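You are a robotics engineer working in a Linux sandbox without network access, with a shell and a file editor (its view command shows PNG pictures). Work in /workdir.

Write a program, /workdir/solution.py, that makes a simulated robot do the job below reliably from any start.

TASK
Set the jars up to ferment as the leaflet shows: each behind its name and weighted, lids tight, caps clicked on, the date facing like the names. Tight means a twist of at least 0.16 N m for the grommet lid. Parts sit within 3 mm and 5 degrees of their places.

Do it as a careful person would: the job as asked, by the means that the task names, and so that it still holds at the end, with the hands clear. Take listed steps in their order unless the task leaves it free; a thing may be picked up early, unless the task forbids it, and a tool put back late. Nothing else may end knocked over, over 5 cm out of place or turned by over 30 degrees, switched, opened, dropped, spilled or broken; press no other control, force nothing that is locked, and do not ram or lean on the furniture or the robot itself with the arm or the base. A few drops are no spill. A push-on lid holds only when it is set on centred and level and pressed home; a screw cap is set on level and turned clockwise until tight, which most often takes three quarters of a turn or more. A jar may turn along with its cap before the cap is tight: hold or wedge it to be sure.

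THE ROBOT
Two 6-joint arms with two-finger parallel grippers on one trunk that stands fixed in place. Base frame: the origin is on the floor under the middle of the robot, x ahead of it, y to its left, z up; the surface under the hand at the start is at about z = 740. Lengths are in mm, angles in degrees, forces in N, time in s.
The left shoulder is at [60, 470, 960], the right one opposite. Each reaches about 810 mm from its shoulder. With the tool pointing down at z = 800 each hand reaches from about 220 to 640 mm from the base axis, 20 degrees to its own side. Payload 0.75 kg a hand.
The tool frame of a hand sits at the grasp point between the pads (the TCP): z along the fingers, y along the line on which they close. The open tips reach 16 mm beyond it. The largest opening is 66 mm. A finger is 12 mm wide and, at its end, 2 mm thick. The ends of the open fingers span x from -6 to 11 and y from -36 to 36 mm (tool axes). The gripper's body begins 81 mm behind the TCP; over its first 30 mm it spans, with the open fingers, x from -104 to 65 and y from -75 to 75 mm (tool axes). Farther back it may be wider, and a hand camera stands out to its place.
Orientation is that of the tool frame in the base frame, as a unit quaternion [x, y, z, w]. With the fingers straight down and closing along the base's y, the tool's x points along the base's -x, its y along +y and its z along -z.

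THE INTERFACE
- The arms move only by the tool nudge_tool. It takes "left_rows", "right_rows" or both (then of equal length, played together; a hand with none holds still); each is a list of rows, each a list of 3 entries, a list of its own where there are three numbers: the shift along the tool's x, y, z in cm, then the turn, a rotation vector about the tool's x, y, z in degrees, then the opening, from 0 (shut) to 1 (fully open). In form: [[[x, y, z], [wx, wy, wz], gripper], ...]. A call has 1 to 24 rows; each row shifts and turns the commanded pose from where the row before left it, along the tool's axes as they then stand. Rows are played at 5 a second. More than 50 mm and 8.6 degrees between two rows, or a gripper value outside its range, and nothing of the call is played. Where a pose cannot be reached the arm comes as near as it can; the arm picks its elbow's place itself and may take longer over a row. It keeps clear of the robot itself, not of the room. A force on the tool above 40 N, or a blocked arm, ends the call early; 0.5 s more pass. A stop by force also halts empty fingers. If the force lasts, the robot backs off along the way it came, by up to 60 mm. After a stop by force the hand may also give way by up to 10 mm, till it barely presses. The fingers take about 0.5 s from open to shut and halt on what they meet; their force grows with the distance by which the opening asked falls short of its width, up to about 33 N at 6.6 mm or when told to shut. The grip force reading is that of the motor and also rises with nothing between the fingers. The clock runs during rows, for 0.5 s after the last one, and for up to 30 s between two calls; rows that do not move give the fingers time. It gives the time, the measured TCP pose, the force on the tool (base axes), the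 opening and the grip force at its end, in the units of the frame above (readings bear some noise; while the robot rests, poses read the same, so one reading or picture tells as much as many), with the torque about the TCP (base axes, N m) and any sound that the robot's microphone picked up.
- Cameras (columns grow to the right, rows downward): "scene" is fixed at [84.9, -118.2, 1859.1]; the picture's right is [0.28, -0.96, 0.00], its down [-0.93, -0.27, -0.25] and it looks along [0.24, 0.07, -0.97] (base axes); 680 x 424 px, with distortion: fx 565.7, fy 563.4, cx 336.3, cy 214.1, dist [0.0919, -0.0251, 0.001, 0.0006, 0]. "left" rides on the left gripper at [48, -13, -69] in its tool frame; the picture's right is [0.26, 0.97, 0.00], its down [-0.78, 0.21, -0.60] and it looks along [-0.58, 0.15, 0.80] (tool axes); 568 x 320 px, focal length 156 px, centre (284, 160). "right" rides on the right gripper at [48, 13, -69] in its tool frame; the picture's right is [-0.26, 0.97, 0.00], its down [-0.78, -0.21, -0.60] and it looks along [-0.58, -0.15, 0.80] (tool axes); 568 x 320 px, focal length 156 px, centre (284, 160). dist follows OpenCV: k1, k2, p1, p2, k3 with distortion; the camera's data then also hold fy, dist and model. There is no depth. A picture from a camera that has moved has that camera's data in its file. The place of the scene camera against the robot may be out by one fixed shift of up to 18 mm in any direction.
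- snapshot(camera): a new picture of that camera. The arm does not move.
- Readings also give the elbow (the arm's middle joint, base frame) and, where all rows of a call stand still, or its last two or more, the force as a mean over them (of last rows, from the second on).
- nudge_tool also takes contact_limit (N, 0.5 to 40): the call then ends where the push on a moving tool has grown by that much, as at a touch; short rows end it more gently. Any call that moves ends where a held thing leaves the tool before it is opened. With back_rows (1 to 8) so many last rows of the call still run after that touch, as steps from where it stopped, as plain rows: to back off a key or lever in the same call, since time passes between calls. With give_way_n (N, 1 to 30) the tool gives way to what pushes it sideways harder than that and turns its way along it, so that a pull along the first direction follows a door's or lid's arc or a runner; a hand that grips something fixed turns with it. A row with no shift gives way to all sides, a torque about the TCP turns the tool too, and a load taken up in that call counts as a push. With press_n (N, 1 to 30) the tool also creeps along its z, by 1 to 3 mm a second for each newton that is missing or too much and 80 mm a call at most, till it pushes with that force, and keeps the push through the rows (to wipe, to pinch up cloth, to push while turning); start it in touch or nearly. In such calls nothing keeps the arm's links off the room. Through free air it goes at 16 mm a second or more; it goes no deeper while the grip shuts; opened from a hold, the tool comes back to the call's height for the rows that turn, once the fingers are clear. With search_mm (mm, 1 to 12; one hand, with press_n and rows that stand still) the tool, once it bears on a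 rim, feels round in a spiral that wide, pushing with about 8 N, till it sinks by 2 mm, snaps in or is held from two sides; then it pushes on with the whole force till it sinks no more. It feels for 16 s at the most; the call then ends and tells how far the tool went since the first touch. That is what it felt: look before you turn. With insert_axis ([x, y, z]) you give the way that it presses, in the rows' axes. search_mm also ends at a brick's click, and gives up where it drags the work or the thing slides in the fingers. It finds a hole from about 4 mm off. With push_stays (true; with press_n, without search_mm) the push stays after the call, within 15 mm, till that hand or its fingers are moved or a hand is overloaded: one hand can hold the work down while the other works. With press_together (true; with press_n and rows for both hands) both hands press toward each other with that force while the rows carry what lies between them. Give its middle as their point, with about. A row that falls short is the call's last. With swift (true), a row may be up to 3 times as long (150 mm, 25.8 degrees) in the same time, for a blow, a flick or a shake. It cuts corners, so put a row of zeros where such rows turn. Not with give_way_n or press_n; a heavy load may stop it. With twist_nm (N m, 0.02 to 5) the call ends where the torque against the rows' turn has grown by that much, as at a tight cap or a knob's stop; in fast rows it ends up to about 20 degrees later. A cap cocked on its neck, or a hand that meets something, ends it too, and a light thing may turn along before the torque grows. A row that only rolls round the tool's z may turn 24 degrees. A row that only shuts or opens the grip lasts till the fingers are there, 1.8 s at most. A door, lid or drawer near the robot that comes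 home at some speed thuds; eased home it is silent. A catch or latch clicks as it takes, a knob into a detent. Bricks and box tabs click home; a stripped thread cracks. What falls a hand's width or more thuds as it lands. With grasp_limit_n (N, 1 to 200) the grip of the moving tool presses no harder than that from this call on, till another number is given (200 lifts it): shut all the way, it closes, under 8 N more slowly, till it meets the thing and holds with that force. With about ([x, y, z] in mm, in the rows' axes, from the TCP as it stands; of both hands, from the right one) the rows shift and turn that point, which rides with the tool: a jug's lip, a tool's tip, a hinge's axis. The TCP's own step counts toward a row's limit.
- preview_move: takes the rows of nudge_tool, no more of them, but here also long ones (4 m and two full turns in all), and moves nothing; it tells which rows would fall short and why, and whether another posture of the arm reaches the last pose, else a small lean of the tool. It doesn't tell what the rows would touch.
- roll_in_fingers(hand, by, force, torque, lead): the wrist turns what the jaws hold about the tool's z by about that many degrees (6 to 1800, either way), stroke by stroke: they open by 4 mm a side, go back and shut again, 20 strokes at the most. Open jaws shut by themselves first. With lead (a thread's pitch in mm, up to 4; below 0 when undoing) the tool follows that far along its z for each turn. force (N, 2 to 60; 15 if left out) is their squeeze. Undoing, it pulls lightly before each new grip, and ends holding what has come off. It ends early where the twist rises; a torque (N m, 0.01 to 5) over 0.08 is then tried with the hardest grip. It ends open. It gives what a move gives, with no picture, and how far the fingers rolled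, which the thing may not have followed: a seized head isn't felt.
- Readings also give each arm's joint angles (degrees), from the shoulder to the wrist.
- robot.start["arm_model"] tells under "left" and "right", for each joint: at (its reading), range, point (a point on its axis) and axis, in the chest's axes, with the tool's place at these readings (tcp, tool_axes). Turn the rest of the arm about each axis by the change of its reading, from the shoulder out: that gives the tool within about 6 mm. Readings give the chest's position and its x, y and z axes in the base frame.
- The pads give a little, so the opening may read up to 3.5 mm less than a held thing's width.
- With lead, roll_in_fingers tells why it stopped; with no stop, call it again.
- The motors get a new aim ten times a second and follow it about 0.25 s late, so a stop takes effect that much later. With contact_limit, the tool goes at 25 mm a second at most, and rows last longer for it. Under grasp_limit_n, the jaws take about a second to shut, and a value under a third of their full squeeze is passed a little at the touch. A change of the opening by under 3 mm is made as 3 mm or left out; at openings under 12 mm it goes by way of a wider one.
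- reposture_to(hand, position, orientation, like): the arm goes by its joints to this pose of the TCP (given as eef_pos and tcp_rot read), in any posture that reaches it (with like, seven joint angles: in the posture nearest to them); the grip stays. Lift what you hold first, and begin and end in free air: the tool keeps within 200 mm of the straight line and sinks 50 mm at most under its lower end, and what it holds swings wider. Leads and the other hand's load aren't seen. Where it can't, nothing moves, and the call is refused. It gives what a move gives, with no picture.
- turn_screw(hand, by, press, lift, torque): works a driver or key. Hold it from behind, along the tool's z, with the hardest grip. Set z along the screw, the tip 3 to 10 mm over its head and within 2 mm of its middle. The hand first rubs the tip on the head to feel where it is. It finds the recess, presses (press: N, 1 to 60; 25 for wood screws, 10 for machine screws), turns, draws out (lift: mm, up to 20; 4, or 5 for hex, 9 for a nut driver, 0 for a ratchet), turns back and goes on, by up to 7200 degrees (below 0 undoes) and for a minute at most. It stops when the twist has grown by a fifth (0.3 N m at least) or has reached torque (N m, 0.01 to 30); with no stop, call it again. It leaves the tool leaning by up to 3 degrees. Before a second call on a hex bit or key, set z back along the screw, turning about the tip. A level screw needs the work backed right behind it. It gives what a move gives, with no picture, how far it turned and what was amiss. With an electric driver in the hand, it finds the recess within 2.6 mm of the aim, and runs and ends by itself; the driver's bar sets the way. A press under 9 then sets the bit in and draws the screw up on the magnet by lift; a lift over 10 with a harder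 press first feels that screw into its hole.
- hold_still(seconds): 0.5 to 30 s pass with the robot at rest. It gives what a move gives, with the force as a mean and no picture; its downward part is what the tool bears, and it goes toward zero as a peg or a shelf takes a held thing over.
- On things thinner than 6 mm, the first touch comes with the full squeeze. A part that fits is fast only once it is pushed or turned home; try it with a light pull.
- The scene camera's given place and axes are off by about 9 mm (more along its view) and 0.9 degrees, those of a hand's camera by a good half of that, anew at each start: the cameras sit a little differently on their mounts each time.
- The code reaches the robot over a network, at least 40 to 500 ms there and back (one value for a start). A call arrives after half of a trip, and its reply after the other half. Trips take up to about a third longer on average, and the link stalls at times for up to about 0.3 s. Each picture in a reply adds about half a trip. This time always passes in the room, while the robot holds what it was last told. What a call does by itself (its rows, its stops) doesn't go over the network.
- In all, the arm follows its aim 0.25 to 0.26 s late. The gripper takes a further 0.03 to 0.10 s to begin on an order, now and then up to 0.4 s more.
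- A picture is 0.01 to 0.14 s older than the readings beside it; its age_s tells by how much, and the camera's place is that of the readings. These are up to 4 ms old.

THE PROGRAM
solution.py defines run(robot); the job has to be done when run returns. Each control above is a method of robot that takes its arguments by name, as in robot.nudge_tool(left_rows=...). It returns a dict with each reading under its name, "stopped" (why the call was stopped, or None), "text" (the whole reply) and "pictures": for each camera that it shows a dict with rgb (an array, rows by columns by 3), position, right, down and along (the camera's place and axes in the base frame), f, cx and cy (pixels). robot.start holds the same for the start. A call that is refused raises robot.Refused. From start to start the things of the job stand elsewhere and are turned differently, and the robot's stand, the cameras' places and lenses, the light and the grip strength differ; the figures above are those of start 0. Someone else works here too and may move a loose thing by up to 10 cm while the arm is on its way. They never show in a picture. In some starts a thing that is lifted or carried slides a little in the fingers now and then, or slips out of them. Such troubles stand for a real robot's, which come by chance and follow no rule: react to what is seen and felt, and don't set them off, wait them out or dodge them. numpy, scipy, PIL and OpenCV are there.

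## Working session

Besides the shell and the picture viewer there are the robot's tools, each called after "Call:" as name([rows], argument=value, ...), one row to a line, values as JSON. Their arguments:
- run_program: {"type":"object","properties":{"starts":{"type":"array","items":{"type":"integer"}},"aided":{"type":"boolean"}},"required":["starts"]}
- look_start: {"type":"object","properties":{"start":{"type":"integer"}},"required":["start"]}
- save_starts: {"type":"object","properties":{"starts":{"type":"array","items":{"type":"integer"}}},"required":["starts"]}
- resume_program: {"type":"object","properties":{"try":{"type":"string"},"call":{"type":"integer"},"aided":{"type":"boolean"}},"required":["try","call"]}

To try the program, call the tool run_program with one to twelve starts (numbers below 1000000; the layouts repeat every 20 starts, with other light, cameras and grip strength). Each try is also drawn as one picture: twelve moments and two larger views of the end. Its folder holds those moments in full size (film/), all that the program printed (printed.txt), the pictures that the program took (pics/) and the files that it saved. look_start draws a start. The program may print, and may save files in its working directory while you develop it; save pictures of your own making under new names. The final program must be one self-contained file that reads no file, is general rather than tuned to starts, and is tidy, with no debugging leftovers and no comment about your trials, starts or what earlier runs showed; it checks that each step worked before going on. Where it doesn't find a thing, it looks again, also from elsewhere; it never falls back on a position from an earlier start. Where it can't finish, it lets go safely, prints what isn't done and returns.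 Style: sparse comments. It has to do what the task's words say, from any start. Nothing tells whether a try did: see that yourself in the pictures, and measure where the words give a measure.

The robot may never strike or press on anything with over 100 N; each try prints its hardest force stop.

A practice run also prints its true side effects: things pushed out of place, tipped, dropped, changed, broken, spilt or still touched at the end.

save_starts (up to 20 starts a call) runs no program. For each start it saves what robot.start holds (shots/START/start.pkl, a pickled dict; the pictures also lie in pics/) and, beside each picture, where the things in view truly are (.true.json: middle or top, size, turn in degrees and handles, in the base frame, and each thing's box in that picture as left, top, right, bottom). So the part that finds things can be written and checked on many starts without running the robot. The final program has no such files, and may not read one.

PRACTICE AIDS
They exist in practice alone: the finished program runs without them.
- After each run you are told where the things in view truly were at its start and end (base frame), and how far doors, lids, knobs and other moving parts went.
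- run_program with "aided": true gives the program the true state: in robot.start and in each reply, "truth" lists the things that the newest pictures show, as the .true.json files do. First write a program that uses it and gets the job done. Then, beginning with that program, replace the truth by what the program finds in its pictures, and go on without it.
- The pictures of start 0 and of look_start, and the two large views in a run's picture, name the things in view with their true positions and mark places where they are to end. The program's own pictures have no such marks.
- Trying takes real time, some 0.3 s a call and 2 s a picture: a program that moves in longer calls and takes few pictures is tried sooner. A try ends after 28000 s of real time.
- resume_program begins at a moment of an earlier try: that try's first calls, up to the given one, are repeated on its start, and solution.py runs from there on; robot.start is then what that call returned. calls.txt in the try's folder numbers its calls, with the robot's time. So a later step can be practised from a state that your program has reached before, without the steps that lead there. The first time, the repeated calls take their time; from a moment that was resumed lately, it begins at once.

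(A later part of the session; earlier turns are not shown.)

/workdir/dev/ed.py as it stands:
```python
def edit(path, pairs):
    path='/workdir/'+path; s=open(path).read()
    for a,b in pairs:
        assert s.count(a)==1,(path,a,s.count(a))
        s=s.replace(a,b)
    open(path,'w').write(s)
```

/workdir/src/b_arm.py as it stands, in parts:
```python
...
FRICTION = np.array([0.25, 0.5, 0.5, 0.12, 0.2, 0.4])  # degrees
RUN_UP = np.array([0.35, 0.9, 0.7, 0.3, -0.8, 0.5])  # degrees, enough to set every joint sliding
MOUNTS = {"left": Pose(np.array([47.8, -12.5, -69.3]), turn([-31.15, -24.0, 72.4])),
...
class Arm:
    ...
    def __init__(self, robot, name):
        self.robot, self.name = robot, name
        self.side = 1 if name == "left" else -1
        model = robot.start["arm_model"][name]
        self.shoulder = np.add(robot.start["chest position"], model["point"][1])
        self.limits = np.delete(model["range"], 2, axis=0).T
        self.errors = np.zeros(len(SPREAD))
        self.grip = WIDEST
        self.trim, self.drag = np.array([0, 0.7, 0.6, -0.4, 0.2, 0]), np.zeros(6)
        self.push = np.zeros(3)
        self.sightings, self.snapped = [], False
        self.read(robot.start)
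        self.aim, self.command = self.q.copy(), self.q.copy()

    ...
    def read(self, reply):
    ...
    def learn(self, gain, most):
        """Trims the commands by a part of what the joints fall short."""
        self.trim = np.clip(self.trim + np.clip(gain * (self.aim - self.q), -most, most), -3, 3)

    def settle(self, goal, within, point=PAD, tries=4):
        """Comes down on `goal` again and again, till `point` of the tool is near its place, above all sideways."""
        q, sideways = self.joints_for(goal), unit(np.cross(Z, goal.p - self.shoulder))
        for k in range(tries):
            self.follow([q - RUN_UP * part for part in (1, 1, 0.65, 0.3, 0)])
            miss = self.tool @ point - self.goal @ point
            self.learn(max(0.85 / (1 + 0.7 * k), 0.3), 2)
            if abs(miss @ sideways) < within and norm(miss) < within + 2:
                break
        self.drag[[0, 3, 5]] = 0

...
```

```bash
cd /workdir && cat src/h_job.py src/z_run.py
```

```text
STEPS = ([(SLATE, 3)] + [(kind, k) for kind in (JAR, WEIGHT, LID) for k in (2, 1, 0)]
         + [(kind, k) for kind in (AIRLOCK, CAP) for k in (0, 1, 2)])
SWING = 160  # degrees that the wrist turns to either side


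class Job(Scene):
    def __init__(self, robot):
        super().__init__(robot)
        self.arm, self.thing, self.leg = self.arms[0], None, None  # those at work
        self.origin = None  # where the thing last stood on the mat

    def base(self, kind, place):
        """The thing that the next one is set on, if it isn't the caddy."""
        stack = self.stacks[place]
        return None if kind in (SLATE, JAR) else stack[0] if kind in (WEIGHT, LID) else stack[-1]

    def seat(self, kind, place):
        base = self.base(kind, place)
        axes = self.caddy.R @ self.slate_turn if kind is SLATE else self.caddy.R
        return Pose(at_height(base.pose.p if base else self.caddy @ PLACES[place], kind.seat), axes)

    def grasp(self, yaw, lean):
        """Looks at the thing from close by and shuts the fingers on it."""
        arm, thing, kind = self.arm, self.thing, self.thing.kind
        self.make_room(arm)
        arm.grip = kind.gap
        grip = grip_pose(kind, thing.pose.p, yaw, lean)
        self.travel(arm, grip.shifted(kind.lift * Z))
        for height, within, tries, reach in ((kind.lift, 3, 2, 8), (kind.lift - 6, 1.2, 4, 4)):
            arm.settle(grip.shifted(height * Z), within, tries=tries)
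            expected = thing.pose.p
            if not self.locate(arm.look(), thing, reach) or norm(thing.pose.p - expected) > reach - 1:
                raise Trouble(f"the {thing} is not where it was")
            yaw = thing.pose.yaw if kind is SLATE else yaw
            grip = grip_pose(kind, thing.pose.p, yaw, lean)
        leeway = np.array([2.5, 2.5, 5] if kind.tall else [2, 2.5, 2])
        for attempt in range(8):
            arm.move(grip.shifted(5 * Z), speed=50)
            arm.move(grip, speed=15)
            miss = (arm.tool @ PAD - grip @ PAD) @ turn(yaw * Z)
            if np.all(abs(miss) < leeway * (1 + 0.07 * attempt)):
                break
            arm.learn(0.5, 1)
            arm.move(grip.shifted(12 * Z), speed=40)
        else:
            raise Trouble(f"the fingers did not get round the {thing}")
        taken = thing.pose if kind is SLATE else Pose(thing.pose.p, turn(arm.tool.yaw * Z))
        if taken.p[2] < CADDY_Z:
            self.origin = taken
        hold = arm.tool.inv() @ taken
        hold.p[1] = 0
        arm.fingers(0)
        load = Load(arm, thing, hold)
        if not load.held:
            raise Trouble(f"the fingers missed the {thing}")
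        self.load = load
        return load

    def stands(self):
        """Looks from where the hand is, and from a little higher, whether the thing stands where it should."""
        for _ in range(3):
            if self.locate(self.arm.look(), self.thing, 6):
                return True
            self.arm.move(self.arm.goal.shifted(8 * Z) @ Pose(np.zeros(3), turn(8 * Z)), speed=60, rest=1)
        return False

    def lies_on(self, seat):
        """Looks whether a lid or cap lies on the rim of its seat, level or cocked."""
        view, kind = self.arm.look(), self.thing.kind

        def met(pose):
            return sight(view, outline_of(kind, pose.inv() @ view.camera.p), pose, 6, view.hidden)[1]
        guess = Thing(kind, max((Pose(seat.p + 3 * Z, turn(10 * axis)) for axis in (0 * X, *AROUND[::3])), key=met))
        found = self.locate(view, guess, 6)
        if found:
            self.thing.pose = guess.pose
        return found

    def release(self):
        """Opens the fingers on the standing thing, draws back and looks at it."""
        load, arm, thing = self.load, self.arm, self.thing
        arm.drag[:] = 0
        load.bear(1)
        thing.pose = Pose(at_height(load.pose.p, thing.pose.p[2]), turn(load.pose.yaw * Z))
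        arm.push, self.load = np.zeros(3), None
        arm.fingers(thing.kind.gap)
        arm.move(arm.goal.shifted(thing.kind.lift * Z), speed=60, rest=1)
        if not self.stands():
            raise Trouble(f"the {thing} does not stand where it was set")

    def set_down(self, place):
        load = self.load
        above = place.shifted(max(load.thing.kind.lift - 10, 25) * Z)
        self.travel(load.arm, load.tool_for(above))
        load.settle(above, 2, 3)
        load.sight(load.arm.look())
        load.move(above, speed=50)
        if not load.lower(place):
            raise Trouble(f"the {load.thing} cannot be set down")
        load.thing.pose = place
        self.release()

    def put_back(self):
        """Sets the load down as near as may be to where it came from, turned so that the arm gets there."""
        arm, kind, origin = self.arm, self.thing.kind, self.origin
        if not kind.stands_alone:
            return self.set_down(origin)
        spots = sorted(self.spots(self.thing)[::5], key=lambda spot: norm(spot - origin.p))
        hand, blocks = hand_points(kind.gap), self.blocks(self.thing)
        for spot, angle in product([origin.p, *spots], (0, 45, -45, 90, -90, 135, -135, 180)):
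            place = Pose(spot, turn(angle * Z) @ origin.R)
            tool = self.load.tool_for(place)
            if all(arm.reaches(tool.shifted(z * Z), 5) for z in (0, kind.lift)) and clearance(tool @ hand, blocks) > 1:
                return self.set_down(place)
        raise Trouble(f"there is no place to set the {self.thing} down")

    def aim_at(self, place, axes, side):
        """Holds the load beside its seat and measures both in one picture."""
        load, arm, kind = self.load, self.arm, self.thing.kind
        base, seat = self.base(kind, place), Pose(self.seat(kind, place).p, axes)
        tool = load.tool_for(seat.shifted((kind.depth + 20) * Z))
        points = np.vstack([hand_points(kind.width), load.hold @ thing_points(kind)])
        for aside in np.array([side, -side, 0]) * (2 * kind.radius + 8):
            beside = tool.shifted(aside * tool.R[:, 1])
            if aside and not (arm.reaches(beside, 2) and clearance(beside @ points, self.blocks(load.thing)) > 8):
                continue
            self.travel(arm, beside)
            arm.settle(beside, 4, tries=1)
            view = arm.look()
            if not load.sight(view):
                continue
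            hidden = load.hides(view)
            if kind is LID and not aside:  # from here the lid hides the jar, which its pocket keeps in place
                return seat
            if self.locate(view, base, 3.5, hidden) if base else self.locate_caddy(view, place, hidden):
                seat = self.seat(kind, place)
                return seat if kind is SLATE else Pose(seat.p, axes)
        raise Trouble(f"the {load.thing} and its seat are not in sight")

    def sits(self, seat):
        """A look shows whether a tall thing went in, or only gave way in the fingers."""
        load, kind = replace(self.load, seated=True), self.thing.kind
        return not kind.tall or load.sight(self.arm.look()) and norm(load.pose.p - seat.p) < kind.depth / 2

    def insert(self, place, axes):
        """Sets the load into its seat, feeling for the way in."""
        load, kind = self.load, self.thing.kind
        for attempt in range(12):
            seen = load.within_reach(self.aim_at(place, axes, self.arm.side * (-1) ** (attempt // 2)))
            if kind is LID and load.hold.tilt > 8:
                raise Trouble("the lid has tipped too far in the fingers to be screwed down")
            outward = turn(heading(seen.p - self.arm.shoulder) * Z)
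            seat = seen.shifted(outward @ load.best_aim())
            rim = seat.shifted(kind.depth * Z - outward @ load.stray)
            load.move(rim.shifted(16 * Z), rim.shifted(10 * Z), speed=70)
            load.settle(rim.shifted(10 * Z), 0.5, 6)
            for _ in range(3):
                if not load.peck(rim):
                    load.misses.append(at_height(load.pose.p - seen.p, 0) @ outward)
                    load.stray += 0.3 * (np.clip(at_height(load.pose.p - rim.p, 0) @ outward, -3, 3) - load.stray)
                    if not (kind is LID and load.rub(rim)):
                        continue
                    seat = Pose(at_height((seat.p + load.pose.p) / 2, kind.seat), seat.R)
                if load.lower(seat) and self.sits(seat):
                    load.thing.pose, load.seated = seat, True
                    return
                break
            load.arm.push = kind.weight * Z
            load.move(rim.shifted(16 * Z), speed=40)
        raise Trouble(f"the {load.thing} did not go into its seat")

    def bring(self, place):
        """Brings the thing into its seat, by way of a free spot where one grasp won't do. Ends holding it."""
        thing, kind = self.thing, self.thing.kind
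        for _ in range(4):
            seat = self.seat(kind, place)
            if not self.load:
                self.leg = plan_route(self.arms, thing, seat, self.blocks(thing),
                                      self.blocks(thing, *self.stacks[place]), self.spots(thing))
                self.arm = self.leg.arm
                load = self.grasp(self.leg.take_yaw, self.leg.lean)
                self.arm.push, self.arm.snapped = kind.weight * Z, False
                if thing.pose.p[2] > CADDY_Z:  # once level, it comes off without taking along what it is cocked on
                    load.sight(self.arm.look())
                    level = Pose(load.pose.p + 3 * Z, turn(load.pose.yaw * Z))
                    load.move(level, *(level.shifted(4 * Z + 2 * way) for way in AROUND[::6]), speed=10, rest=4)
                self.arm.move(self.arm.goal.shifted(kind.lift * Z), speed=60)
            if self.leg.last:
                yaw = heading(seat.p - self.arm.shoulder) + SWING if kind is LID else self.leg.put_yaw
                return self.insert(place, seat.R if kind is SLATE else turn(yaw * Z))
            self.set_down(Pose(self.leg.place.p, turn(self.leg.put_yaw * Z)))
        raise Trouble(f"the {thing} did not get to its place")

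    def screw(self):
        """Turns the lid down, pressing the jar against its pocket so that it can't turn along."""
        lid, arm = self.thing, self.arm
        inward, yaw = unit(at_height(arm.shoulder - lid.pose.p, 0)), heading(lid.pose.p - arm.shoulder) + SWING
        free = []
        for down, aside in ((4, 0), (8, 6), (11, 7.5), (14, 9)):
            load = self.load or self.grasp(yaw, 0)
            load.seated, start = True, lid.pose.p
            load.move(Pose(start, turn(yaw * Z)), speed=30)
            load.bear(down, aside * inward)
            turned = tight = 0
            while turned < 2 * SWING and tight < 2:
                turned = min(turned + (80 if not aside else 10 if tight else 32), 2 * SWING)
                lid.pose = Pose(at_height(start, max(start[2] - PITCH * turned / 360, TIGHT_Z)))
                load.move(Pose(lid.pose.p, turn((yaw - turned) * Z)), rest=bool(aside))
                twist = arm.torque[2]
                if not aside:
                    free.append(twist)
                tight = tight + 1 if twist > min(np.median(free), 0.12) + 0.18 else 0
            load.move(Pose(lid.pose.p, turn((yaw - turned + 1.5 * bool(tight)) * Z)))
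            for force in (8, 8, 8, 4) if aside else ():
                load.steer(lid.pose, force)
            self.release()
            if tight >= 2 and lid.pose.p[2] < TIGHT_Z + 1.6:
                return
        raise Trouble("the lid did not get tight")

    def click(self):
        """Presses the cap home: as it is held, and else with the shut fingers on its top."""
        cap, arm = self.thing, self.arm
        if self.load:
            self.load.click(cap.pose, 15)
            self.release()
        if not arm.snapped:
            axes = pointing(heading(cap.pose.p - arm.shoulder), self.leg.lean)
            tool = Pose(cap.pose.p + CAP.height * Z - axes @ TIPS, axes)
            finger = Load(arm, cap, tool.inv() @ cap.pose)
            arm.grip = 0
            self.travel(arm, tool.shifted(18 * Z))
            finger.settle(cap.pose.shifted(10 * Z), 1, 4)
            finger.move(cap.pose, speed=20)
            finger.click(cap.pose, 30)
            arm.push = np.zeros(3)
            finger.move(cap.pose.shifted(18 * Z), speed=40)
            arm.grip = CAP.gap
            arm.move(grip_pose(CAP, cap.pose.p, arm.goal.yaw, self.leg.lean).shifted(CAP.lift * Z), speed=40, rest=2)
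            if not (self.stands() and arm.snapped):
                raise Trouble("the cap did not click")

    def draw_back(self):
        """After a mishap: lets go of what stands or is lost, and lifts the hand."""
        arm, load, kind = self.arm, self.load, self.thing.kind
        if load and not load.seated:
            load.note_slide()
            if not load.held:
                load.thing.pose = Pose(at_height(load.pose.p, self.origin.p[2]), self.origin.R)
        if load and (load.seated or not load.held):
            self.load = None
        arm.push = kind.weight * Z * bool(self.load)
        arm.relax()
        if not self.load:
            arm.fingers(kind.gap)
        arm.move(arm.goal.shifted(np.clip(1010 - arm.goal.p[2], 0, kind.lift) * Z), speed=50)

    def recover(self, place, afresh):
        """Finds out where the thing is after a mishap. True if it is in its seat and need not be taken afresh."""
        self.draw_back()
        thing, kind, last = self.thing, self.thing.kind, self.thing.pose
        if self.load:
            if (afresh or self.load.hanging) and kind.stands_alone:
                self.put_back()
            return False
        seat = self.seat(kind, place)
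        if norm((last.p - seat.p)[:2]) < 40:
            thing.pose = last if abs(last.p[2] - seat.p[2]) < 8 else seat
            self.travel(self.arm, grip_pose(kind, seat.p, self.leg.put_yaw, self.leg.lean).shifted(kind.lift * Z))
            clicked = kind is CAP and self.arm.snapped
            if (clicked or not (afresh and kind is CAP)) and self.stands():
                return True
            if kind in (LID, CAP) and self.lies_on(seat):
                return clicked
        self.seek(thing)
        return False

    def fit_in(self, kind, place):
        seat = self.seat(kind, place)
        self.thing = min((thing for thing in self.loose(kind) if thing.place in (None, place)),
                         key=lambda thing: norm(thing.pose.p - seat.p))
        for attempt in range(8):
            try:
                if not (attempt and self.recover(place, afresh=attempt % 2 == 0)):
                    self.bring(place)
                if kind is LID:
                    self.screw()
                elif kind is CAP:
                    self.click()
                elif self.load:
                    self.release()
                return self.stacks[place].append(self.thing)
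            except Trouble as trouble:
                print(f"{trouble}.")
        raise Trouble(f"the {self.thing} could not be fitted")

    def leave(self):
        """Puts back what is still held, and takes the hands away."""
        with suppress(Trouble):
            if self.load:
                self.draw_back()
            if self.load:
                self.put_back()
        with suppress(Trouble):
            if self.load:
                self.load.seated = True
                self.draw_back()
        for arm in self.arms:
            with suppress(Trouble):
                self.park(arm)

    def left_to_do(self):
        steps = STEPS[sum(map(len, self.stacks)):]
        return ", ".join(f"{kind.name} ({PLACE_NAMES[place]})" for kind, place in steps)

    def work(self):
        self.survey()
        for kind, place in STEPS:
            self.fit_in(kind, place)


def run(robot):
    job = Job(robot)
    try:
        job.work()
        print("The jars are set up.")
    except Trouble as trouble:
        print(f"Giving up: {trouble}. Not done: {job.left_to_do()}.")
    finally:
        job.leave()
```

```bash
cd /workdir && cat src/g_scene.py; cat dev/y1.py dev/rec.py dev/n13.py
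```

```text
PLACES = np.vstack([POCKETS, SLOT])
PLACE_NAMES = ("left pocket", "middle pocket", "right pocket", "slot")
VIEW_Z, CLOSE_VIEW_Z = 1000, 945
COUNTS = {CAP: 3, LID: 3, JAR: 3, WEIGHT: 3, AIRLOCK: 3, SLATE: 1}
CONTENTS = grid(range(-14, 15, 4), range(-14, 15, 4), [76])
CAP_TOP = grid(range(-10, 11, 2), range(-10, 11, 2), [CAP.height])
SLATE_FACE = grid([-3], range(-20, 21), range(30, 66))
NAME_PLATE = grid([-44], range(-36, 37, 2), range(-24, -7, 2))


class Scene:
    """What is known of the table, and how the hands get about over it."""

    def __init__(self, robot):
        self.arms = [Arm(robot, "left"), Arm(robot, "right")]
        self.caddy = self.mat = self.load = self.slate_turn = None
        self.things, self.stacks = [], [[] for _ in PLACES]
        self.fixtures = [Block(Pose(np.zeros(3)), 900, 900, 0, 900)]
        self.shifts = cycle((30, -30, 0, 15, -15))  # each search looks from somewhere else

    def loose(self, kind=None):
        placed = sum(self.stacks, [])
        return [thing for thing in self.things if thing not in placed and kind in (None, thing.kind)]

    def blocks(self, *without):
        caddy = [Block(self.caddy @ Pose(8 * X), 52, 150, 0, CADDY_Z)] if self.caddy else []
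        return caddy + self.fixtures + [thing.block for thing in self.things if thing not in without]

    def spots(self, thing):
        """Free places on the mat where a thing can be set down for a while."""
        x, y = self.mat.half_x - 30, self.mat.half_y - 30
        spots = self.mat.pose @ grid(np.arange(-x, x + 1, 6), np.arange(-y, y + 1, 12), [MAT_Z - CADDY_Z])
        return spots[np.all([block.distance(spots + Z) > thing.kind.radius + 6 for block in self.blocks(thing)], 0)]

    def travel(self, arm, goal):
        load = self.load if self.load and self.load.arm is arm else None
        points = hand_points(arm.opening if load else max(arm.grip, arm.opening))
        if load:
            points = np.vstack([points, load.hold @ thing_points(load.thing.kind)])
        floor = max((thing.block.top for thing in self.loose() if not load or thing is not load.thing), default=0)
        rise, rest = plan_path(arm, goal, points, self.blocks(load and load.thing), floor)
        for path in (rise, rest) if load else (rise + rest,):
            arm.follow(path)
            if load and not load.held:
                raise Trouble(f"the {load.thing} has slid in the fingers")

    def park(self, arm):
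        place = Pose(arm.shoulder + [250, 20 * arm.side, 50], pointing(0))
        if norm(arm.tool.p - place.p) > 30:
            arm.grip = WIDEST
            self.travel(arm, place)

    def make_room(self, arm):
        self.park(self.arms[arm is self.arms[0]])

    def arm_for(self, point):
        """The nearer arm, with the other one out of its way."""
        arm = min(self.arms, key=lambda arm: norm(arm.shoulder - point))
        self.make_room(arm)
        return arm

    def view_from(self, arm, pose):
        """Looks from that pose, or from as near to it as the arm gets."""
        arm.grip = WIDEST
        self.travel(arm, arm.within_reach(pose, 8))
        arm.play([arm.command])
        return arm.look()

    def view_over(self, arm, point, yaw, lean=0, height=VIEW_Z):
        return self.view_from(arm, Pose(at_height(point - 45 * turn(yaw * Z)[:, 0], height), pointing(yaw, lean)))

    def view_round(self, point):
        arm = self.arm_for(point)
        outward = heading(point - arm.shoulder) + next(self.shifts) / 2
        lean = 20 * (norm((point - arm.shoulder)[:2]) > 540)
        return [self.view_over(arm, point + turn(outward * Z) @ [x, y, 0], outward + yaw, lean)
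                for x, y, yaw in ((0, 75, -15), (45, 0, 0), (-10, -75, 15))]

    def view_half(self, arm, caddy, shift=0, height=VIEW_Z):
        return [self.view_over(arm, caddy @ [x + shift, arm.side * (y + shift), 0], arm.side * (yaw + shift), 0, height)
                for x, y, yaw in ((40, 110, 0), (130, 230, -20), (120, 350, -35), (40, 290, 0))]

    def calibrate(self, arm):
        """Learns the arm's errors from the caddy's edges. Gives the caddy's x, y and yaw, and the views."""
        for x, y in ((330, 110), (400, 150), (270, 80), (330, 250), (400, 40)):
            arm.move(Pose(np.array([x, arm.side * y, 1030.0]), pointing(0)), rest=1)
            view = arm.look()
            match_fingers(arm, [view])
            view.update()
            values = spot_caddy(view)
            match = values is not None and match_caddy(view, caddy_pose(values))
            if match:
                break
        else:
            raise Trouble("the caddy was not found")
        views, matches = [view], [match]
        values = calibrate(arm, views, matches, values)
        for pose in calibration_poses(arm, caddy_pose(values)):
            arm.move(pose, rest=1)
            views.append(arm.look())
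            matches.append(match_caddy(views[-1], caddy_pose(values)))
            match_fingers(arm, views)
            values = calibrate(arm, views, matches, values)
        if sum(map(bool, matches)) < 4:
            raise Trouble(f"the {arm.name} camera does not make out the caddy")
        return values, views

    def survey(self):
        caddies, views = [], []
        for arm in self.arms:
            self.make_room(arm)
            values, seen = self.calibrate(arm)
            caddies.append(values)
            views += seen + self.view_half(arm, caddy_pose(values))
        self.caddy = unite(self.arms, caddies)
        while not self.take_stock(views):
            if len(views) > 45:
                raise Trouble("not all parts were found")
            views += self.view_all(CLOSE_VIEW_Z)
        self.note_fixtures()
        self.read_names()
        self.read_date()

    def view_all(self, height=VIEW_Z):
        views, shift = [], next(self.shifts)
        for arm in self.arms:
            self.make_room(arm)
            views += self.view_half(arm, self.caddy, shift, height)
        return views

    def take_stock(self, views):
        for view in views:
            view.update()
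        plan = Plan(views, self.caddy)
        self.mat, self.things = plan.mat(), []
        for kind, count in COUNTS.items():
            taken = self.blocks()[:1] + [thing.block for thing in self.things]
            self.things += [Thing(kind, pose) for pose in plan.find(kind, count, self.mat, taken)]
        for jar in self.loose(JAR):
            jar.hue = plan.hue(jar.pose @ CONTENTS)
        return len(self.things) == sum(COUNTS.values())

    def note_fixtures(self):
        """The robot's platform, the leaflet that leans behind the mat, and the stands of the airlocks and the slate."""
        self.fixtures = [Block(Pose(np.zeros(3)), 172, 700, 0, 825)]
        self.fixtures += [Block(self.mat.pose @ Pose((self.mat.half_x + 145 + 25 * k) * X), 115, 700, 0, 830 + 60 * k)
                          for k in range(4)]
        self.fixtures += [Block(Pose(thing.pose.p, self.caddy.R), 18, 36, 0, 778)
                          for thing in self.things if not thing.kind.stands_alone]

    def read_names(self):
        """The name plates have the colours of the jars' contents, so both sort alike by hue."""
        arm, views = self.arm_for(self.caddy.p), []
        for back in (70, 85, 55):
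            views.append(self.view_from(arm, Pose(self.caddy @ [-back, 0, 115], pointing(self.caddy.yaw, 25))))
            plan = Plan(views, self.caddy)
            hues = [plan.hue(self.caddy @ (NAME_PLATE + pocket), -self.caddy.R[:, 0], 0.2, 15) for pocket in POCKETS]
            if np.diff(np.sort(hues)).min() > 8:
                for jar, place in zip(sorted(self.loose(JAR), key=lambda jar: jar.hue), np.argsort(hues)):
                    jar.place = place
                return
        raise Trouble("the names could not be read")

    def read_date(self):
        """The slate has to be turned round if its near face, unlike the caddy's, bears no writing."""
        slate, = self.loose(SLATE)
        arm = self.arm_for(slate.pose.p)
        for back in (60, 75, 45):
            view = self.view_from(arm, Pose(slate.pose @ [-back, 0, 130], pointing(slate.pose.yaw, 20)))
            if self.locate(view, slate, 5):
                light = view.colours(slate.pose @ SLATE_FACE, -slate.pose.R[:, 0], 0.2)[:, 1]
                self.slate_turn = turn(180 * Z * (np.nanpercentile(light, 95) - np.nanmedian(light) < 0.3))
                return
        raise Trouble("the date could not be read")

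    def jar_of(self, hue):
        return min((thing for thing in self.things if thing.kind is JAR), key=lambda jar: abs(jar.hue - hue))

    def seek(self, thing):
        """Finds a thing anew: round its last place, then all over the mat, with close looks at what may be it."""
        kind, taken = thing.kind, self.blocks()[:1] + [other.block for other in self.things if other is not thing]
        for area in (Block(thing.pose, 0, 0, 130, np.inf), self.mat):
            wide = Plan(self.view_all() if area is self.mat else self.view_round(thing.pose.p), self.caddy)
            close = (Plan(self.view_round(point), self.caddy) for _, point in wide.peaks(kind, 2, area, taken))
            for plan in chain([wide], close):
                for pose in plan.find(kind, 3, area, taken):
                    if kind is not JAR or self.jar_of(plan.hue(pose @ CONTENTS)) is thing:
                        thing.pose = pose
                        return
        raise Trouble(f"the {thing} was not found")

    def locate(self, view, thing, reach, hidden=None):
        outline = outline_of(thing.kind, thing.pose.inv() @ view.camera.p)
        hidden = view.hidden if hidden is None else hidden
        pose, met = sight(view, outline, thing.pose, reach, hidden, 3.0 * (thing.kind is SLATE))
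        if thing.kind is CAP and view.redness(pose @ CAP_TOP) < 0.27:  # a bare airlock has much the same outline
            return False
        if met > 0.45:
            thing.pose = pose
        return met > 0.45

    def locate_caddy(self, view, place, hidden):
        outline = CADDY_TOP + SLOT_RIM
        outline = outline[np.linalg.norm(outline.points - PLACES[place], axis=1) < 85]
        for thing in sum(self.stacks, []):
            view.cover(hidden, thing.pose @ bulk(thing.kind))
        pose, met = sight(view, outline, self.caddy, 4, hidden, 0.7)
        if met > 0.45:
            self.caddy = pose
        return met > 0.45


import time as _time, traceback as _tb, builtins as _bi
def wrap(d): return (d+180)%360-180
KINDS={k.name:k for k in COUNTS}
_log=open('log.txt','w')
def log(*a): _bi.print(*a,file=_log,flush=True)
def print(*a): log('  !!',JOB.robot.n,*a); _bi.print(JOB.robot.n,*a)
def foot(t): return JOB.G@(np.array(t['centre'])-KINDS[t['name'].split()[-1]].height/2*Z)
def tname(t): return t.kind.name+('' if t.place is None else str(t.place))
class Dev(Job):
    def __init__(self,robot):
        super().__init__(robot); self.robot=robot; self.twists=[]; self.G=None; self.seen={}; self.hues=[]
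    def truth(self,kind,near):
        T=[t for t in self.robot.last.get('truth') or [] if t['name'].endswith(kind.name)]
        return min(T,key=lambda t:norm(foot(t)-near),default=None) if self.G else None
    def vs(self,thing,p):
        t=self.truth(thing.kind,p)
        return f"e-t {p-foot(t)} tilt {t.get('tilt')}" if t else ''
    def note(self,view,tag,thing,prior,hold=None):
        self.robot.note('view',name=tag,kind=thing.kind.name,label=thing.place,c=prior.p,R=prior.R,arm=view.arm.name,errors=view.arm.errors.copy(),q=view.q,opening=view.opening,hold=hold and (hold.p,hold.R),load=self.load and (self.load.thing.kind.name,self.load.hold.p,self.load.hold.R))
    def view_from(self,arm,pose):
        v=super().view_from(arm,pose)
        for t in self.robot.last.get('truth') or []: self.seen[tuple(t['centre'])]=t
        self.robot.note('view',name='over',kind='',arm=arm.name,errors=arm.errors.copy(),q=v.q,opening=v.opening)
        return v
    def take_stock(self,views):
        ok=super().take_stock(views); self.board=self.caddy; T=list(self.seen.values())
        A=np.array([t['centre'] for t in T if t['name']=='airlock']); self.true_caddy=None
        if len(A):
            self.true_caddy=np.round((A.mean(0)[:2]-[155,-290])/50)*50; self.G=self.board@Pose(np.array([*self.true_caddy,CADDY_Z])).inv()
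        log('caddy',self.caddy.p,round(self.caddy.yaw,1),'true',self.true_caddy,'mat',self.mat.half_x,self.mat.half_y,self.arms[0].errors,self.arms[1].errors)
        if self.G: log('found',' '.join(f"{t.kind.name}:{min(norm(foot(u)-t.pose.p) for u in T if u['name'].endswith(t.kind.name)):.1f}" for t in self.things),[round(t.hue,2) for t in self.loose(JAR)])
        self.robot.note('survey',views=[(v.arm.name,v.q,v.opening,v.rgb.astype(np.uint8),v.lens) for v in views],errors={a.name:a.errors for a in self.arms},caddy=np.r_[self.caddy.p[:2],self.caddy.yaw],
            things=[(t['name'].split()[-1],foot(t),t['name'].split()[-2] if 'jar' in t['name'] else '') for t in T if t['name'].split()[-1] in KINDS])
        return ok
    def read_names(self):
        try: super().read_names()
        finally: log('names',np.array(HUES[-3:]),[(t.place,t.pose.p) for t in self.loose(JAR)])
    def read_date(self):
        try: super().read_date()
        finally: log('date',self.slate_turn[0,0],DATE[-1:])
        if 'FLIP' in globals(): self.slate_turn=turn(180*Z)
    def seek(self,thing):
        old=thing.pose.p; log(f'  SEEK {self.robot.n}',tname(thing),old)
        try: super().seek(thing)
        finally: log('  ->',thing.pose.p,self.vs(thing,thing.pose.p))
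    def locate(self,view,thing,reach,hidden=None):
        prior=thing.pose; ok=super().locate(view,thing,reach,hidden); self.note(view,'locate',thing,prior)
        log(f'   {self.robot.n} locate {tname(thing)} {MET:.2f} moved',(thing.pose.p-prior.p)[:2],self.vs(thing,thing.pose.p)); return ok
    def locate_caddy(self,view,place,hidden):
        ok=super().locate_caddy(view,place,hidden); log(f'   {self.robot.n} caddy {MET:.2f}',(self.caddy.p-self.board.p)[:2],round(self.caddy.yaw-self.board.yaw,1)); return ok
    def grasp(self,yaw,lean):
        log(f'  {self.robot.n} grasp {tname(self.thing)} {self.arm.name} lean {lean} at',self.thing.pose.p,'to',self.leg.place.p,'trim',self.arm.trim)
        load=super().grasp(yaw,lean); log('   hold',load.hold.p,'open',self.arm.opening); return load
    def insert(self,place,axes):
        super().insert(place,axes); log(f'   {self.robot.n} seated',self.load.pose.p-self.thing.pose.p,'F',self.arm.force,self.vs(self.thing,self.load.pose.p))
    def screw(self):
        self.twists=[]
        try: super().screw()
        finally: log('   twists',' '.join(f'{d:.0f}/{a:.0f}:{t:.2f}/{z:.0f}' for d,a,t,z in self.twists))
    def release(self):
        log('   let go at',self.load.pose.p-self.thing.pose.p,'F',self.arm.force); super().release()
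    def fit_in(self,kind,place):
        log(f'== {self.robot.n} {kind.name} {place}'); self.save(); super().fit_in(kind,place)
    def save(self):
        B=lambda b:(b.pose.p,b.pose.R,b.half_x,b.half_y,b.radius,b.top)
        self.robot.note('state',n=self.robot.n,true_caddy=self.true_caddy,caddy=(self.caddy.p,self.caddy.R),board=(self.board.p,self.board.R),fixtures=[B(b) for b in self.fixtures],mat=B(self.mat),
            things=[(t.kind.name,t.pose.p,t.pose.R,t.hue,t.place) for t in self.things],stacks=[[self.things.index(t) for t in s] for s in self.stacks],arms=[{k:v for k,v in a.__dict__.items() if k not in('robot','reply')} for a in self.arms])
    def restore(self):
        S=_pk.loads(STATE); B=lambda b:Block(Pose(*b[:2]),*b[2:]); self.caddy=Pose(*S['caddy']); self.board=Pose(*S['board']); self.fixtures=[B(b) for b in S['fixtures']]; self.mat=B(S['mat'])
        self.things=[Thing(KINDS[k],Pose(p,R),h,l) for k,p,R,h,l in S['things']]; self.stacks=[[self.things[k] for k in s] for s in S['stacks']]
        for a,d in zip(self.arms,S['arms']): a.__dict__.update(d)
        self.true_caddy=S['true_caddy']; self.robot.n=S['n']; del STEPS[:sum(map(len,self.stacks))]; self.left_to_do=lambda:''
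        if self.true_caddy is not None: self.G=self.board@Pose(np.array([*self.true_caddy,CADDY_Z])).inv()
        self.survey=lambda:None; self.slate_turn=np.eye(3)
_sight,_peck,_steer=Load.sight,Load.peck,Load.steer
def sight_(self,view):
    old=self.hold; r=_sight(self,view); d=old.inv()@self.hold; JOB.note(view,'held',self.thing,view.tool@old,old)
    log(f'   {JOB.robot.n} held {r} shift',d.p,'turn',turn_of(d.R),JOB.vs(self.thing,self.pose@[0,0,self.thing.kind.height/2]-self.thing.kind.height/2*Z),'est',round(self.pose.tilt,1)); return r
def peck_(self,rim):
    r=_peck(self,rim); out=unit(at_height(rim.p-self.arm.shoulder,0)); e=self.pose.p-rim.p; log('    peck',r,np.array([e@out,e@np.cross(Z,out),e[2]]),'F',self.arm.force[2],'push',self.arm.push[2],'aim',AIM[-1][:2],self.stray[:2]); return r
AIM=[]; _best=Load.best_aim
def best_(self):
    AIM.append(_best(self)); return AIM[-1]
Load.best_aim=best_
def steer_(self,seat,force):
    _steer(self,seat,force); log('    press',force,self.pose.p-seat.p,self.arm.force,self.arm.snapped)
_rub=Load.rub
def rub_(self,rim):
    r=_rub(self,rim); out=turn(heading(rim.p-self.arm.shoulder)*Z); log('    rub',r,(self.pose.p-rim.p)@out,'F',self.arm.force[2]); return r
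Load.sight,Load.peck,Load.steer,Load.rub=sight_,peck_,steer_,rub_
MET=0; HUES=[]; _sight2,_hue,_move=sight,Plan.hue,Load.move
def sight(*a,**k):
    global MET
    r=_sight2(*a,**k); MET=r[1]; return r
def hue_(self,*a,**k):
    HUES.append(_hue(self,*a,**k)); return HUES[-1]
DATE=[]; _colours=View.colours
def colours_(self,points,*a,**k):
    r=_colours(self,points,*a,**k)
    if points.shape==SLATE_FACE.shape: DATE.append((np.isfinite(r[:,1]).mean().round(2),(np.nanpercentile(r[:,1],95)-np.nanmedian(r[:,1])).round(2)))
    return r
View.colours=colours_
def move_(self,*poses,**k):
    _move(self,*poses,**k)
    if 'rest' in k: JOB.twists.append((-self.arm.push[2],wrap(heading(poses[-1].p-self.arm.shoulder)-poses[-1].yaw)+160,self.arm.torque[2],self.pose.p[2]-TIGHT_Z))
Plan.hue,Load.move=hue_,move_
def run(robot):
    global JOB
    np.set_printoptions(precision=1,suppress=True,linewidth=200); t0=_time.time()
    JOB=job=Dev(Recorder(robot))
    if 'STATE' in globals(): job.restore()
    if 'LAST' in globals(): del STEPS[LAST:]
    try: job.work(); log('DONE')
    except Exception as e: log(_tb.format_exc()[-900:]); print('FAILED',repr(e)[:150])
    job.leave()
    log('real',round(_time.time()-t0),'calls',job.robot.n)

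import pickle as _pk, os as _os
class Recorder:
    def __init__(self, robot):
        self._r = robot; self.start = robot.start; self.Refused = robot.Refused
        self._f = open('log.pkl', 'wb'); self.n = 0; self.last = robot.start
        self._put(('start', {}, robot.start))
    def _put(self, x):
        _pk.dump(x, self._f); self._f.flush()
    def note(self, tag, **kw):
        self._put(('note', tag, kw))
    def __getattr__(self, name):
        fn = getattr(self._r, name)
        def call(**kw):
            try:
                r = fn(**kw)
            except self.Refused as e:
                self._put(('refused', (name, kw), str(e))); raise
            self.n += 1; self.last = r
            self._put((name, kw, r)); return r
        return call
exec(open('/workdir/dev/env.py').read())
import pickle
D=pickle.load(open('/workdir/dev/_settles.pkl','rb'))
T0=np.array([0,0.7,0.6,-0.4,0.2,0]); DR=np.array([.25,.5,.5,.12,-.2,.4])
for band,part,lim in((9,0,3),(9,0,9),(1.5,1,3),(1,1,3),(.5,1,3),(0,1,3),(0,.3,3),(0,.15,3)):
    E=[];J=[]
    for run,h,start,S in D:
        arm=Arm(Fake(start),h); fix=Pose(np.zeros(3)); trim=T0.copy(); last=0;k=0
        for s in S:
            if s is None: fix=Pose(np.zeros(3)); continue
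            n,p,R,q=s; c=arm.solve(fix@Pose(p,R)); pred=c-SAG*arm.gravity(q)-DR-trim
            k=k+1 if n-last<4 else 0
            if k==0 and last: E.append(norm(arm.chain(pred)[0]@PAD-arm.chain(q)[0]@PAD)); J.append(abs(pred-q).max())
            last=n; trim=np.clip(trim+np.clip(max(.85/(1+.7*k),.3)*(pred-q),-2,2),-lim,lim)
            d=part*(trim-np.clip(trim,T0-band,T0+band)); trim=trim-d; fix=arm.chain(c-d)[0]@Pose(p,R).inv()
    print(band,part,lim,len(E),'mm',np.percentile(E,[50,90,99,100]).round(1),'deg',np.percentile(J,[50,90,99,100]).round(1))
```

```bash
cd /workdir && python - <<'E'
exec(open('/workdir/dev/ed.py').read())
edit('src/b_arm.py',[
("RUN_UP = np.array(","TRIM = np.array([0, 0.7, 0.6, -0.4, 0.2, 0])  # degrees that the joints usually fall short besides\nRUN_UP = np.array("),
("self.trim, self.drag = np.array([0, 0.7, 0.6, -0.4, 0.2, 0]), np.zeros(6)","self.trim, self.drag = TRIM.copy(), np.zeros(6)"),
("""            self.learn(max(0.85 / (1 + 0.7 * k), 0.3), 2)
""","""            self.learn(max(0.85 / (1 + 0.7 * k), 0.3), 2)
            drift = self.trim - np.clip(self.trim, TRIM - 0.5, TRIM + 0.5)  # of the summed rows from the robot's aim
            self.trim, self.command = self.trim - drift, self.command - drift
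"""),
])
E
ls runs | tail -20; cat dev/h3.py; cat dev/state.py; cat dev/_last.py; cat dev/lib.py
```

```text
040_start1043
040_start1049
041_start1049
042_start1049
043_start1043
044_start1043
045_start1043
046_start1043
047_start1043
048_start1049
049_start1049
050_start1049
051_start200
051_start201
051_start203
051_start204
051_start209
051_start213
051_start215
051_start216
import re,sys,glob
for f in sorted(glob.glob(f'/workdir/runs/{sys.argv[1]}*/log.txt')):
    out=[]; cur=None; last=0
    for l in open(f):
        m=re.match(r'== (\d+) (\w+) (\d)',l)
        if m: cur=[m[2][:2]+m[3],0,0,0,int(m[1])]; out.append(cur)
        elif cur:
            cur[1]+=' grasp ' in l; cur[2]+='peck' in l; cur[3]+='!!' in l
        m=re.match(r'real (\d+) calls (\d+)',l)
        if m: last=int(m[2])
    print(f.split('/')[-2][4:],' '.join(f"{c[0]}:{c[1]}g{c[2]}p"+'!'*c[3] for c in out),last,'DONE' if 'DONE' in open(f).read() else 'FAILED')
import sys,pickle
sys.path.insert(0,'/workdir/dev')
from lib import load
S=[r for n,t,r in load(sys.argv[1]) if n=='note' and t=='state' and r['n']==int(sys.argv[2])][-1]
open('/workdir/dev/_state.py','w').write('\nSTATE=%r\n'%pickle.dumps(S))
LAST=2
import pickle, numpy as np, cv2, json
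from scipy.spatial.transform import Rotation as Rot
np.set_printoptions(precision=2,suppress=True,linewidth=200)
def load(run):
    out=[]
    with open(f'/workdir/runs/{run}/log.pkl','rb') as f:
        while True:
            try: out.append(pickle.load(f))
            except (EOFError,pickle.UnpicklingError): break
    return out
def shots(run):
    L=load(run); last=L[0][2]; out=[]; cmd={}
    for n,kw,r in L:
        if n=='note':
            if kw=='cmd': cmd[r['h']]=r
            continue
        if n=='refused' or n=='preview_move': continue
        if n=='snapshot':
            c=kw['camera']; out.append(dict(cam=c,pic=r['pictures'][c],st=last,rep=r,cmd=cmd.get(c)))
        else: last=r
    return L[0][2],out
def fk_nom(h,q):
    sg=1 if h=='left' else -1
    a=np.radians(q)
    Rz=lambda t:Rot.from_rotvec([0,0,t]).as_matrix(); Ry=lambda t:Rot.from_rotvec([0,t,0]).as_matrix(); Rx=lambda t:Rot.from_rotvec([t,0,0]).as_matrix()
    R=Rz(-sg*a[0])@Ry(a[1]); p=np.array([60,sg*470,960.])+R@[60,0,300]; e=p
    R=R@Ry(a[3]-np.pi/2); p=p+R@[300,0,0]
    R=R@Rx(-sg*a[4])@Ry(a[5])@Rx(-sg*a[6]); p=p+R@[199.7,0,0]
    return p,R@np.array([[0,0,1],[0,1,0],[-1,0,0]]),e
def plot(panels,out='/workdir/view/t.png',W=1300,H=150):
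    """panels: list of lists of 1-d arrays"""
    ims=[]
    for P in panels:
        im=np.full((H,W,3),255,np.uint8); lo=min(np.nanmin(a) for a in P); hi=max(np.nanmax(a) for a in P)+1e-9
        for a,col in zip(P,((0,0,0),(0,0,255),(255,0,0),(0,160,0),(200,0,200))):
            pts=np.c_[40+np.arange(len(a))*(W-50)/max(len(a)-1,1),H-6-(np.array(a)-lo)/(hi-lo)*(H-12)].round().astype(np.int32)
            cv2.polylines(im,[pts],False,col,1,cv2.LINE_AA)
            for p in pts: cv2.circle(im,tuple(p),1,col,-1)
        cv2.putText(im,'%.2f'%hi,(0,12),0,.4,(0,0,0)); cv2.putText(im,'%.2f'%lo,(0,H-4),0,.4,(0,0,0)); im[-1]=128; ims.append(im)
    cv2.imwrite(out,np.vstack(ims))
```

```bash
cd /workdir && grep -n "^==\|!!" runs/051_start204/log.txt | head -40; echo; grep -n "^==\|!!\|caddy\|locate jar" runs/051_start213/log.txt | head -120
```

```text
6:== 60 slate 3
23:== 103 jar 2
28:  !! 113 stopped in row 5 (left hand): the held thing left the tool; the commanded pose is now the measured one.
49:== 181 jar 1
61:== 211 jar 0
64:  !! 214 the jar is not where it was.
78:== 257 weight 2
96:== 309 weight 1
107:== 337 weight 0
118:== 364 lid 2
141:== 433 lid 1
152:  !! 499 the fingers did not get round the lid.
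158:  !! 543 the fingers did not get round the lid.
164:  !! 587 the fingers did not get round the lid.
170:  !! 631 the fingers did not get round the lid.
176:  !! 675 the fingers did not get round the lid.
182:  !! 719 the fingers did not get round the lid.
188:  !! 763 the fingers did not get round the lid.
194:  !! 807 the fingers did not get round the lid.
209:  !! 807 FAILED Trouble('the lid could not be fitted')

1:caddy [396.3  49.3 790. ] -0.0 true [400.  50.] mat 158.0 418.0 [ 0.8  0.5 -0.7 -2.8  2.1 -2.9  0.  -2.5  2.2 -0.   0.5 -0.3 -5.1  2.   0.8  0.3 -0.3 -0.2 -0.  -0.1] [ 0.9  1.1 -0.2 -3.4  0.6  2.2 -0.   2.5  6.5 -0.5  0.4  0.3 -2.4 -0.7  5.9 -0.3  0.2 -1.1 -0.   0.1]
6:== 62 slate 3
12:   75 caddy 0.98 [-0.2  0.5] -0.1
17:   93 caddy 0.98 [-0.2  0.4] -0.1
22:   110 caddy 0.98 [-0.2  0.5] -0.1
27:   127 caddy 0.95 [-0.1  0.3] -0.0
32:   144 caddy 1.00 [-0.1  0.5] -0.1
37:   163 caddy 0.98 [-0.1  0.7] -0.0
43:== 181 jar 2
45:   186 locate jar2 0.91 moved [-0.3  0.2] e-t [-0.3  0.5  0. ] tilt 0
46:   188 locate jar2 0.92 moved [0.1 0. ] e-t [-0.2  0.5  0. ] tilt 0
49:   197 caddy 1.00 [-0.1 -0.8] -0.0
54:   214 locate jar2 0.85 moved [-0.1 -0.2] e-t [-0.3 -0.2  0. ] tilt 0
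55:== 214 jar 1
57:   217 locate jar1 0.72 moved [-0.7  0. ] e-t [-0.5  0.5  0. ] tilt 0
58:   219 locate jar1 0.77 moved [ 0.1 -0.1] e-t [-0.3  0.4  0. ] tilt 0
61:   227 caddy 1.00 [-0.5  0.2] 0.0
66:   241 locate jar1 0.84 moved [-0.2 -0.9] e-t [-0.8 -0.3  0. ] tilt 0
67:== 241 jar 0
69:   244 locate jar0 0.85 moved [-0.5  0.3] e-t [-0.2  0.4  0. ] tilt 0
70:   246 locate jar0 0.85 moved [-0.3 -0. ] e-t [-0.5  0.4  0. ] tilt 0
73:   254 caddy 1.00 [-0.5 -0.3] 0.0
78:   269 locate jar0 0.80 moved [ 0.2 -0.7] e-t [-0.4  0.1  0. ] tilt 0
79:== 269 weight 2
85:   282 locate jar2 0.85 moved [ 0.2 -0.8] e-t [-0.  -0.9  0. ] tilt 0
90:== 299 weight 1
96:   312 locate jar1 0.80 moved [0.1 0.2] e-t [-0.7 -0.1  0. ] tilt 0
101:== 326 weight 0
107:   339 locate jar0 0.74 moved [-0.1 -0.2] e-t [-0.5 -0.   0. ] tilt 0
112:== 352 lid 2
125:   395 locate jar2 0.64 moved [0.8 0.6] e-t [ 0.8 -0.3  0. ] tilt 0
141:== 443 lid 1
154:   488 locate jar1 0.71 moved [-1.1 -1.1] e-t [-0.8 -0.2  0. ] tilt 0
171:== 537 lid 0
177:   553 locate jar0 0.75 moved [-0.5  0.3] e-t [-0.1  0.2  0. ] tilt 0
194:== 603 airlock 0
211:== 651 airlock 1
223:== 683 airlock 2
235:== 711 cap 0
259:== 771 cap 1
275:== 808 cap 2
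```

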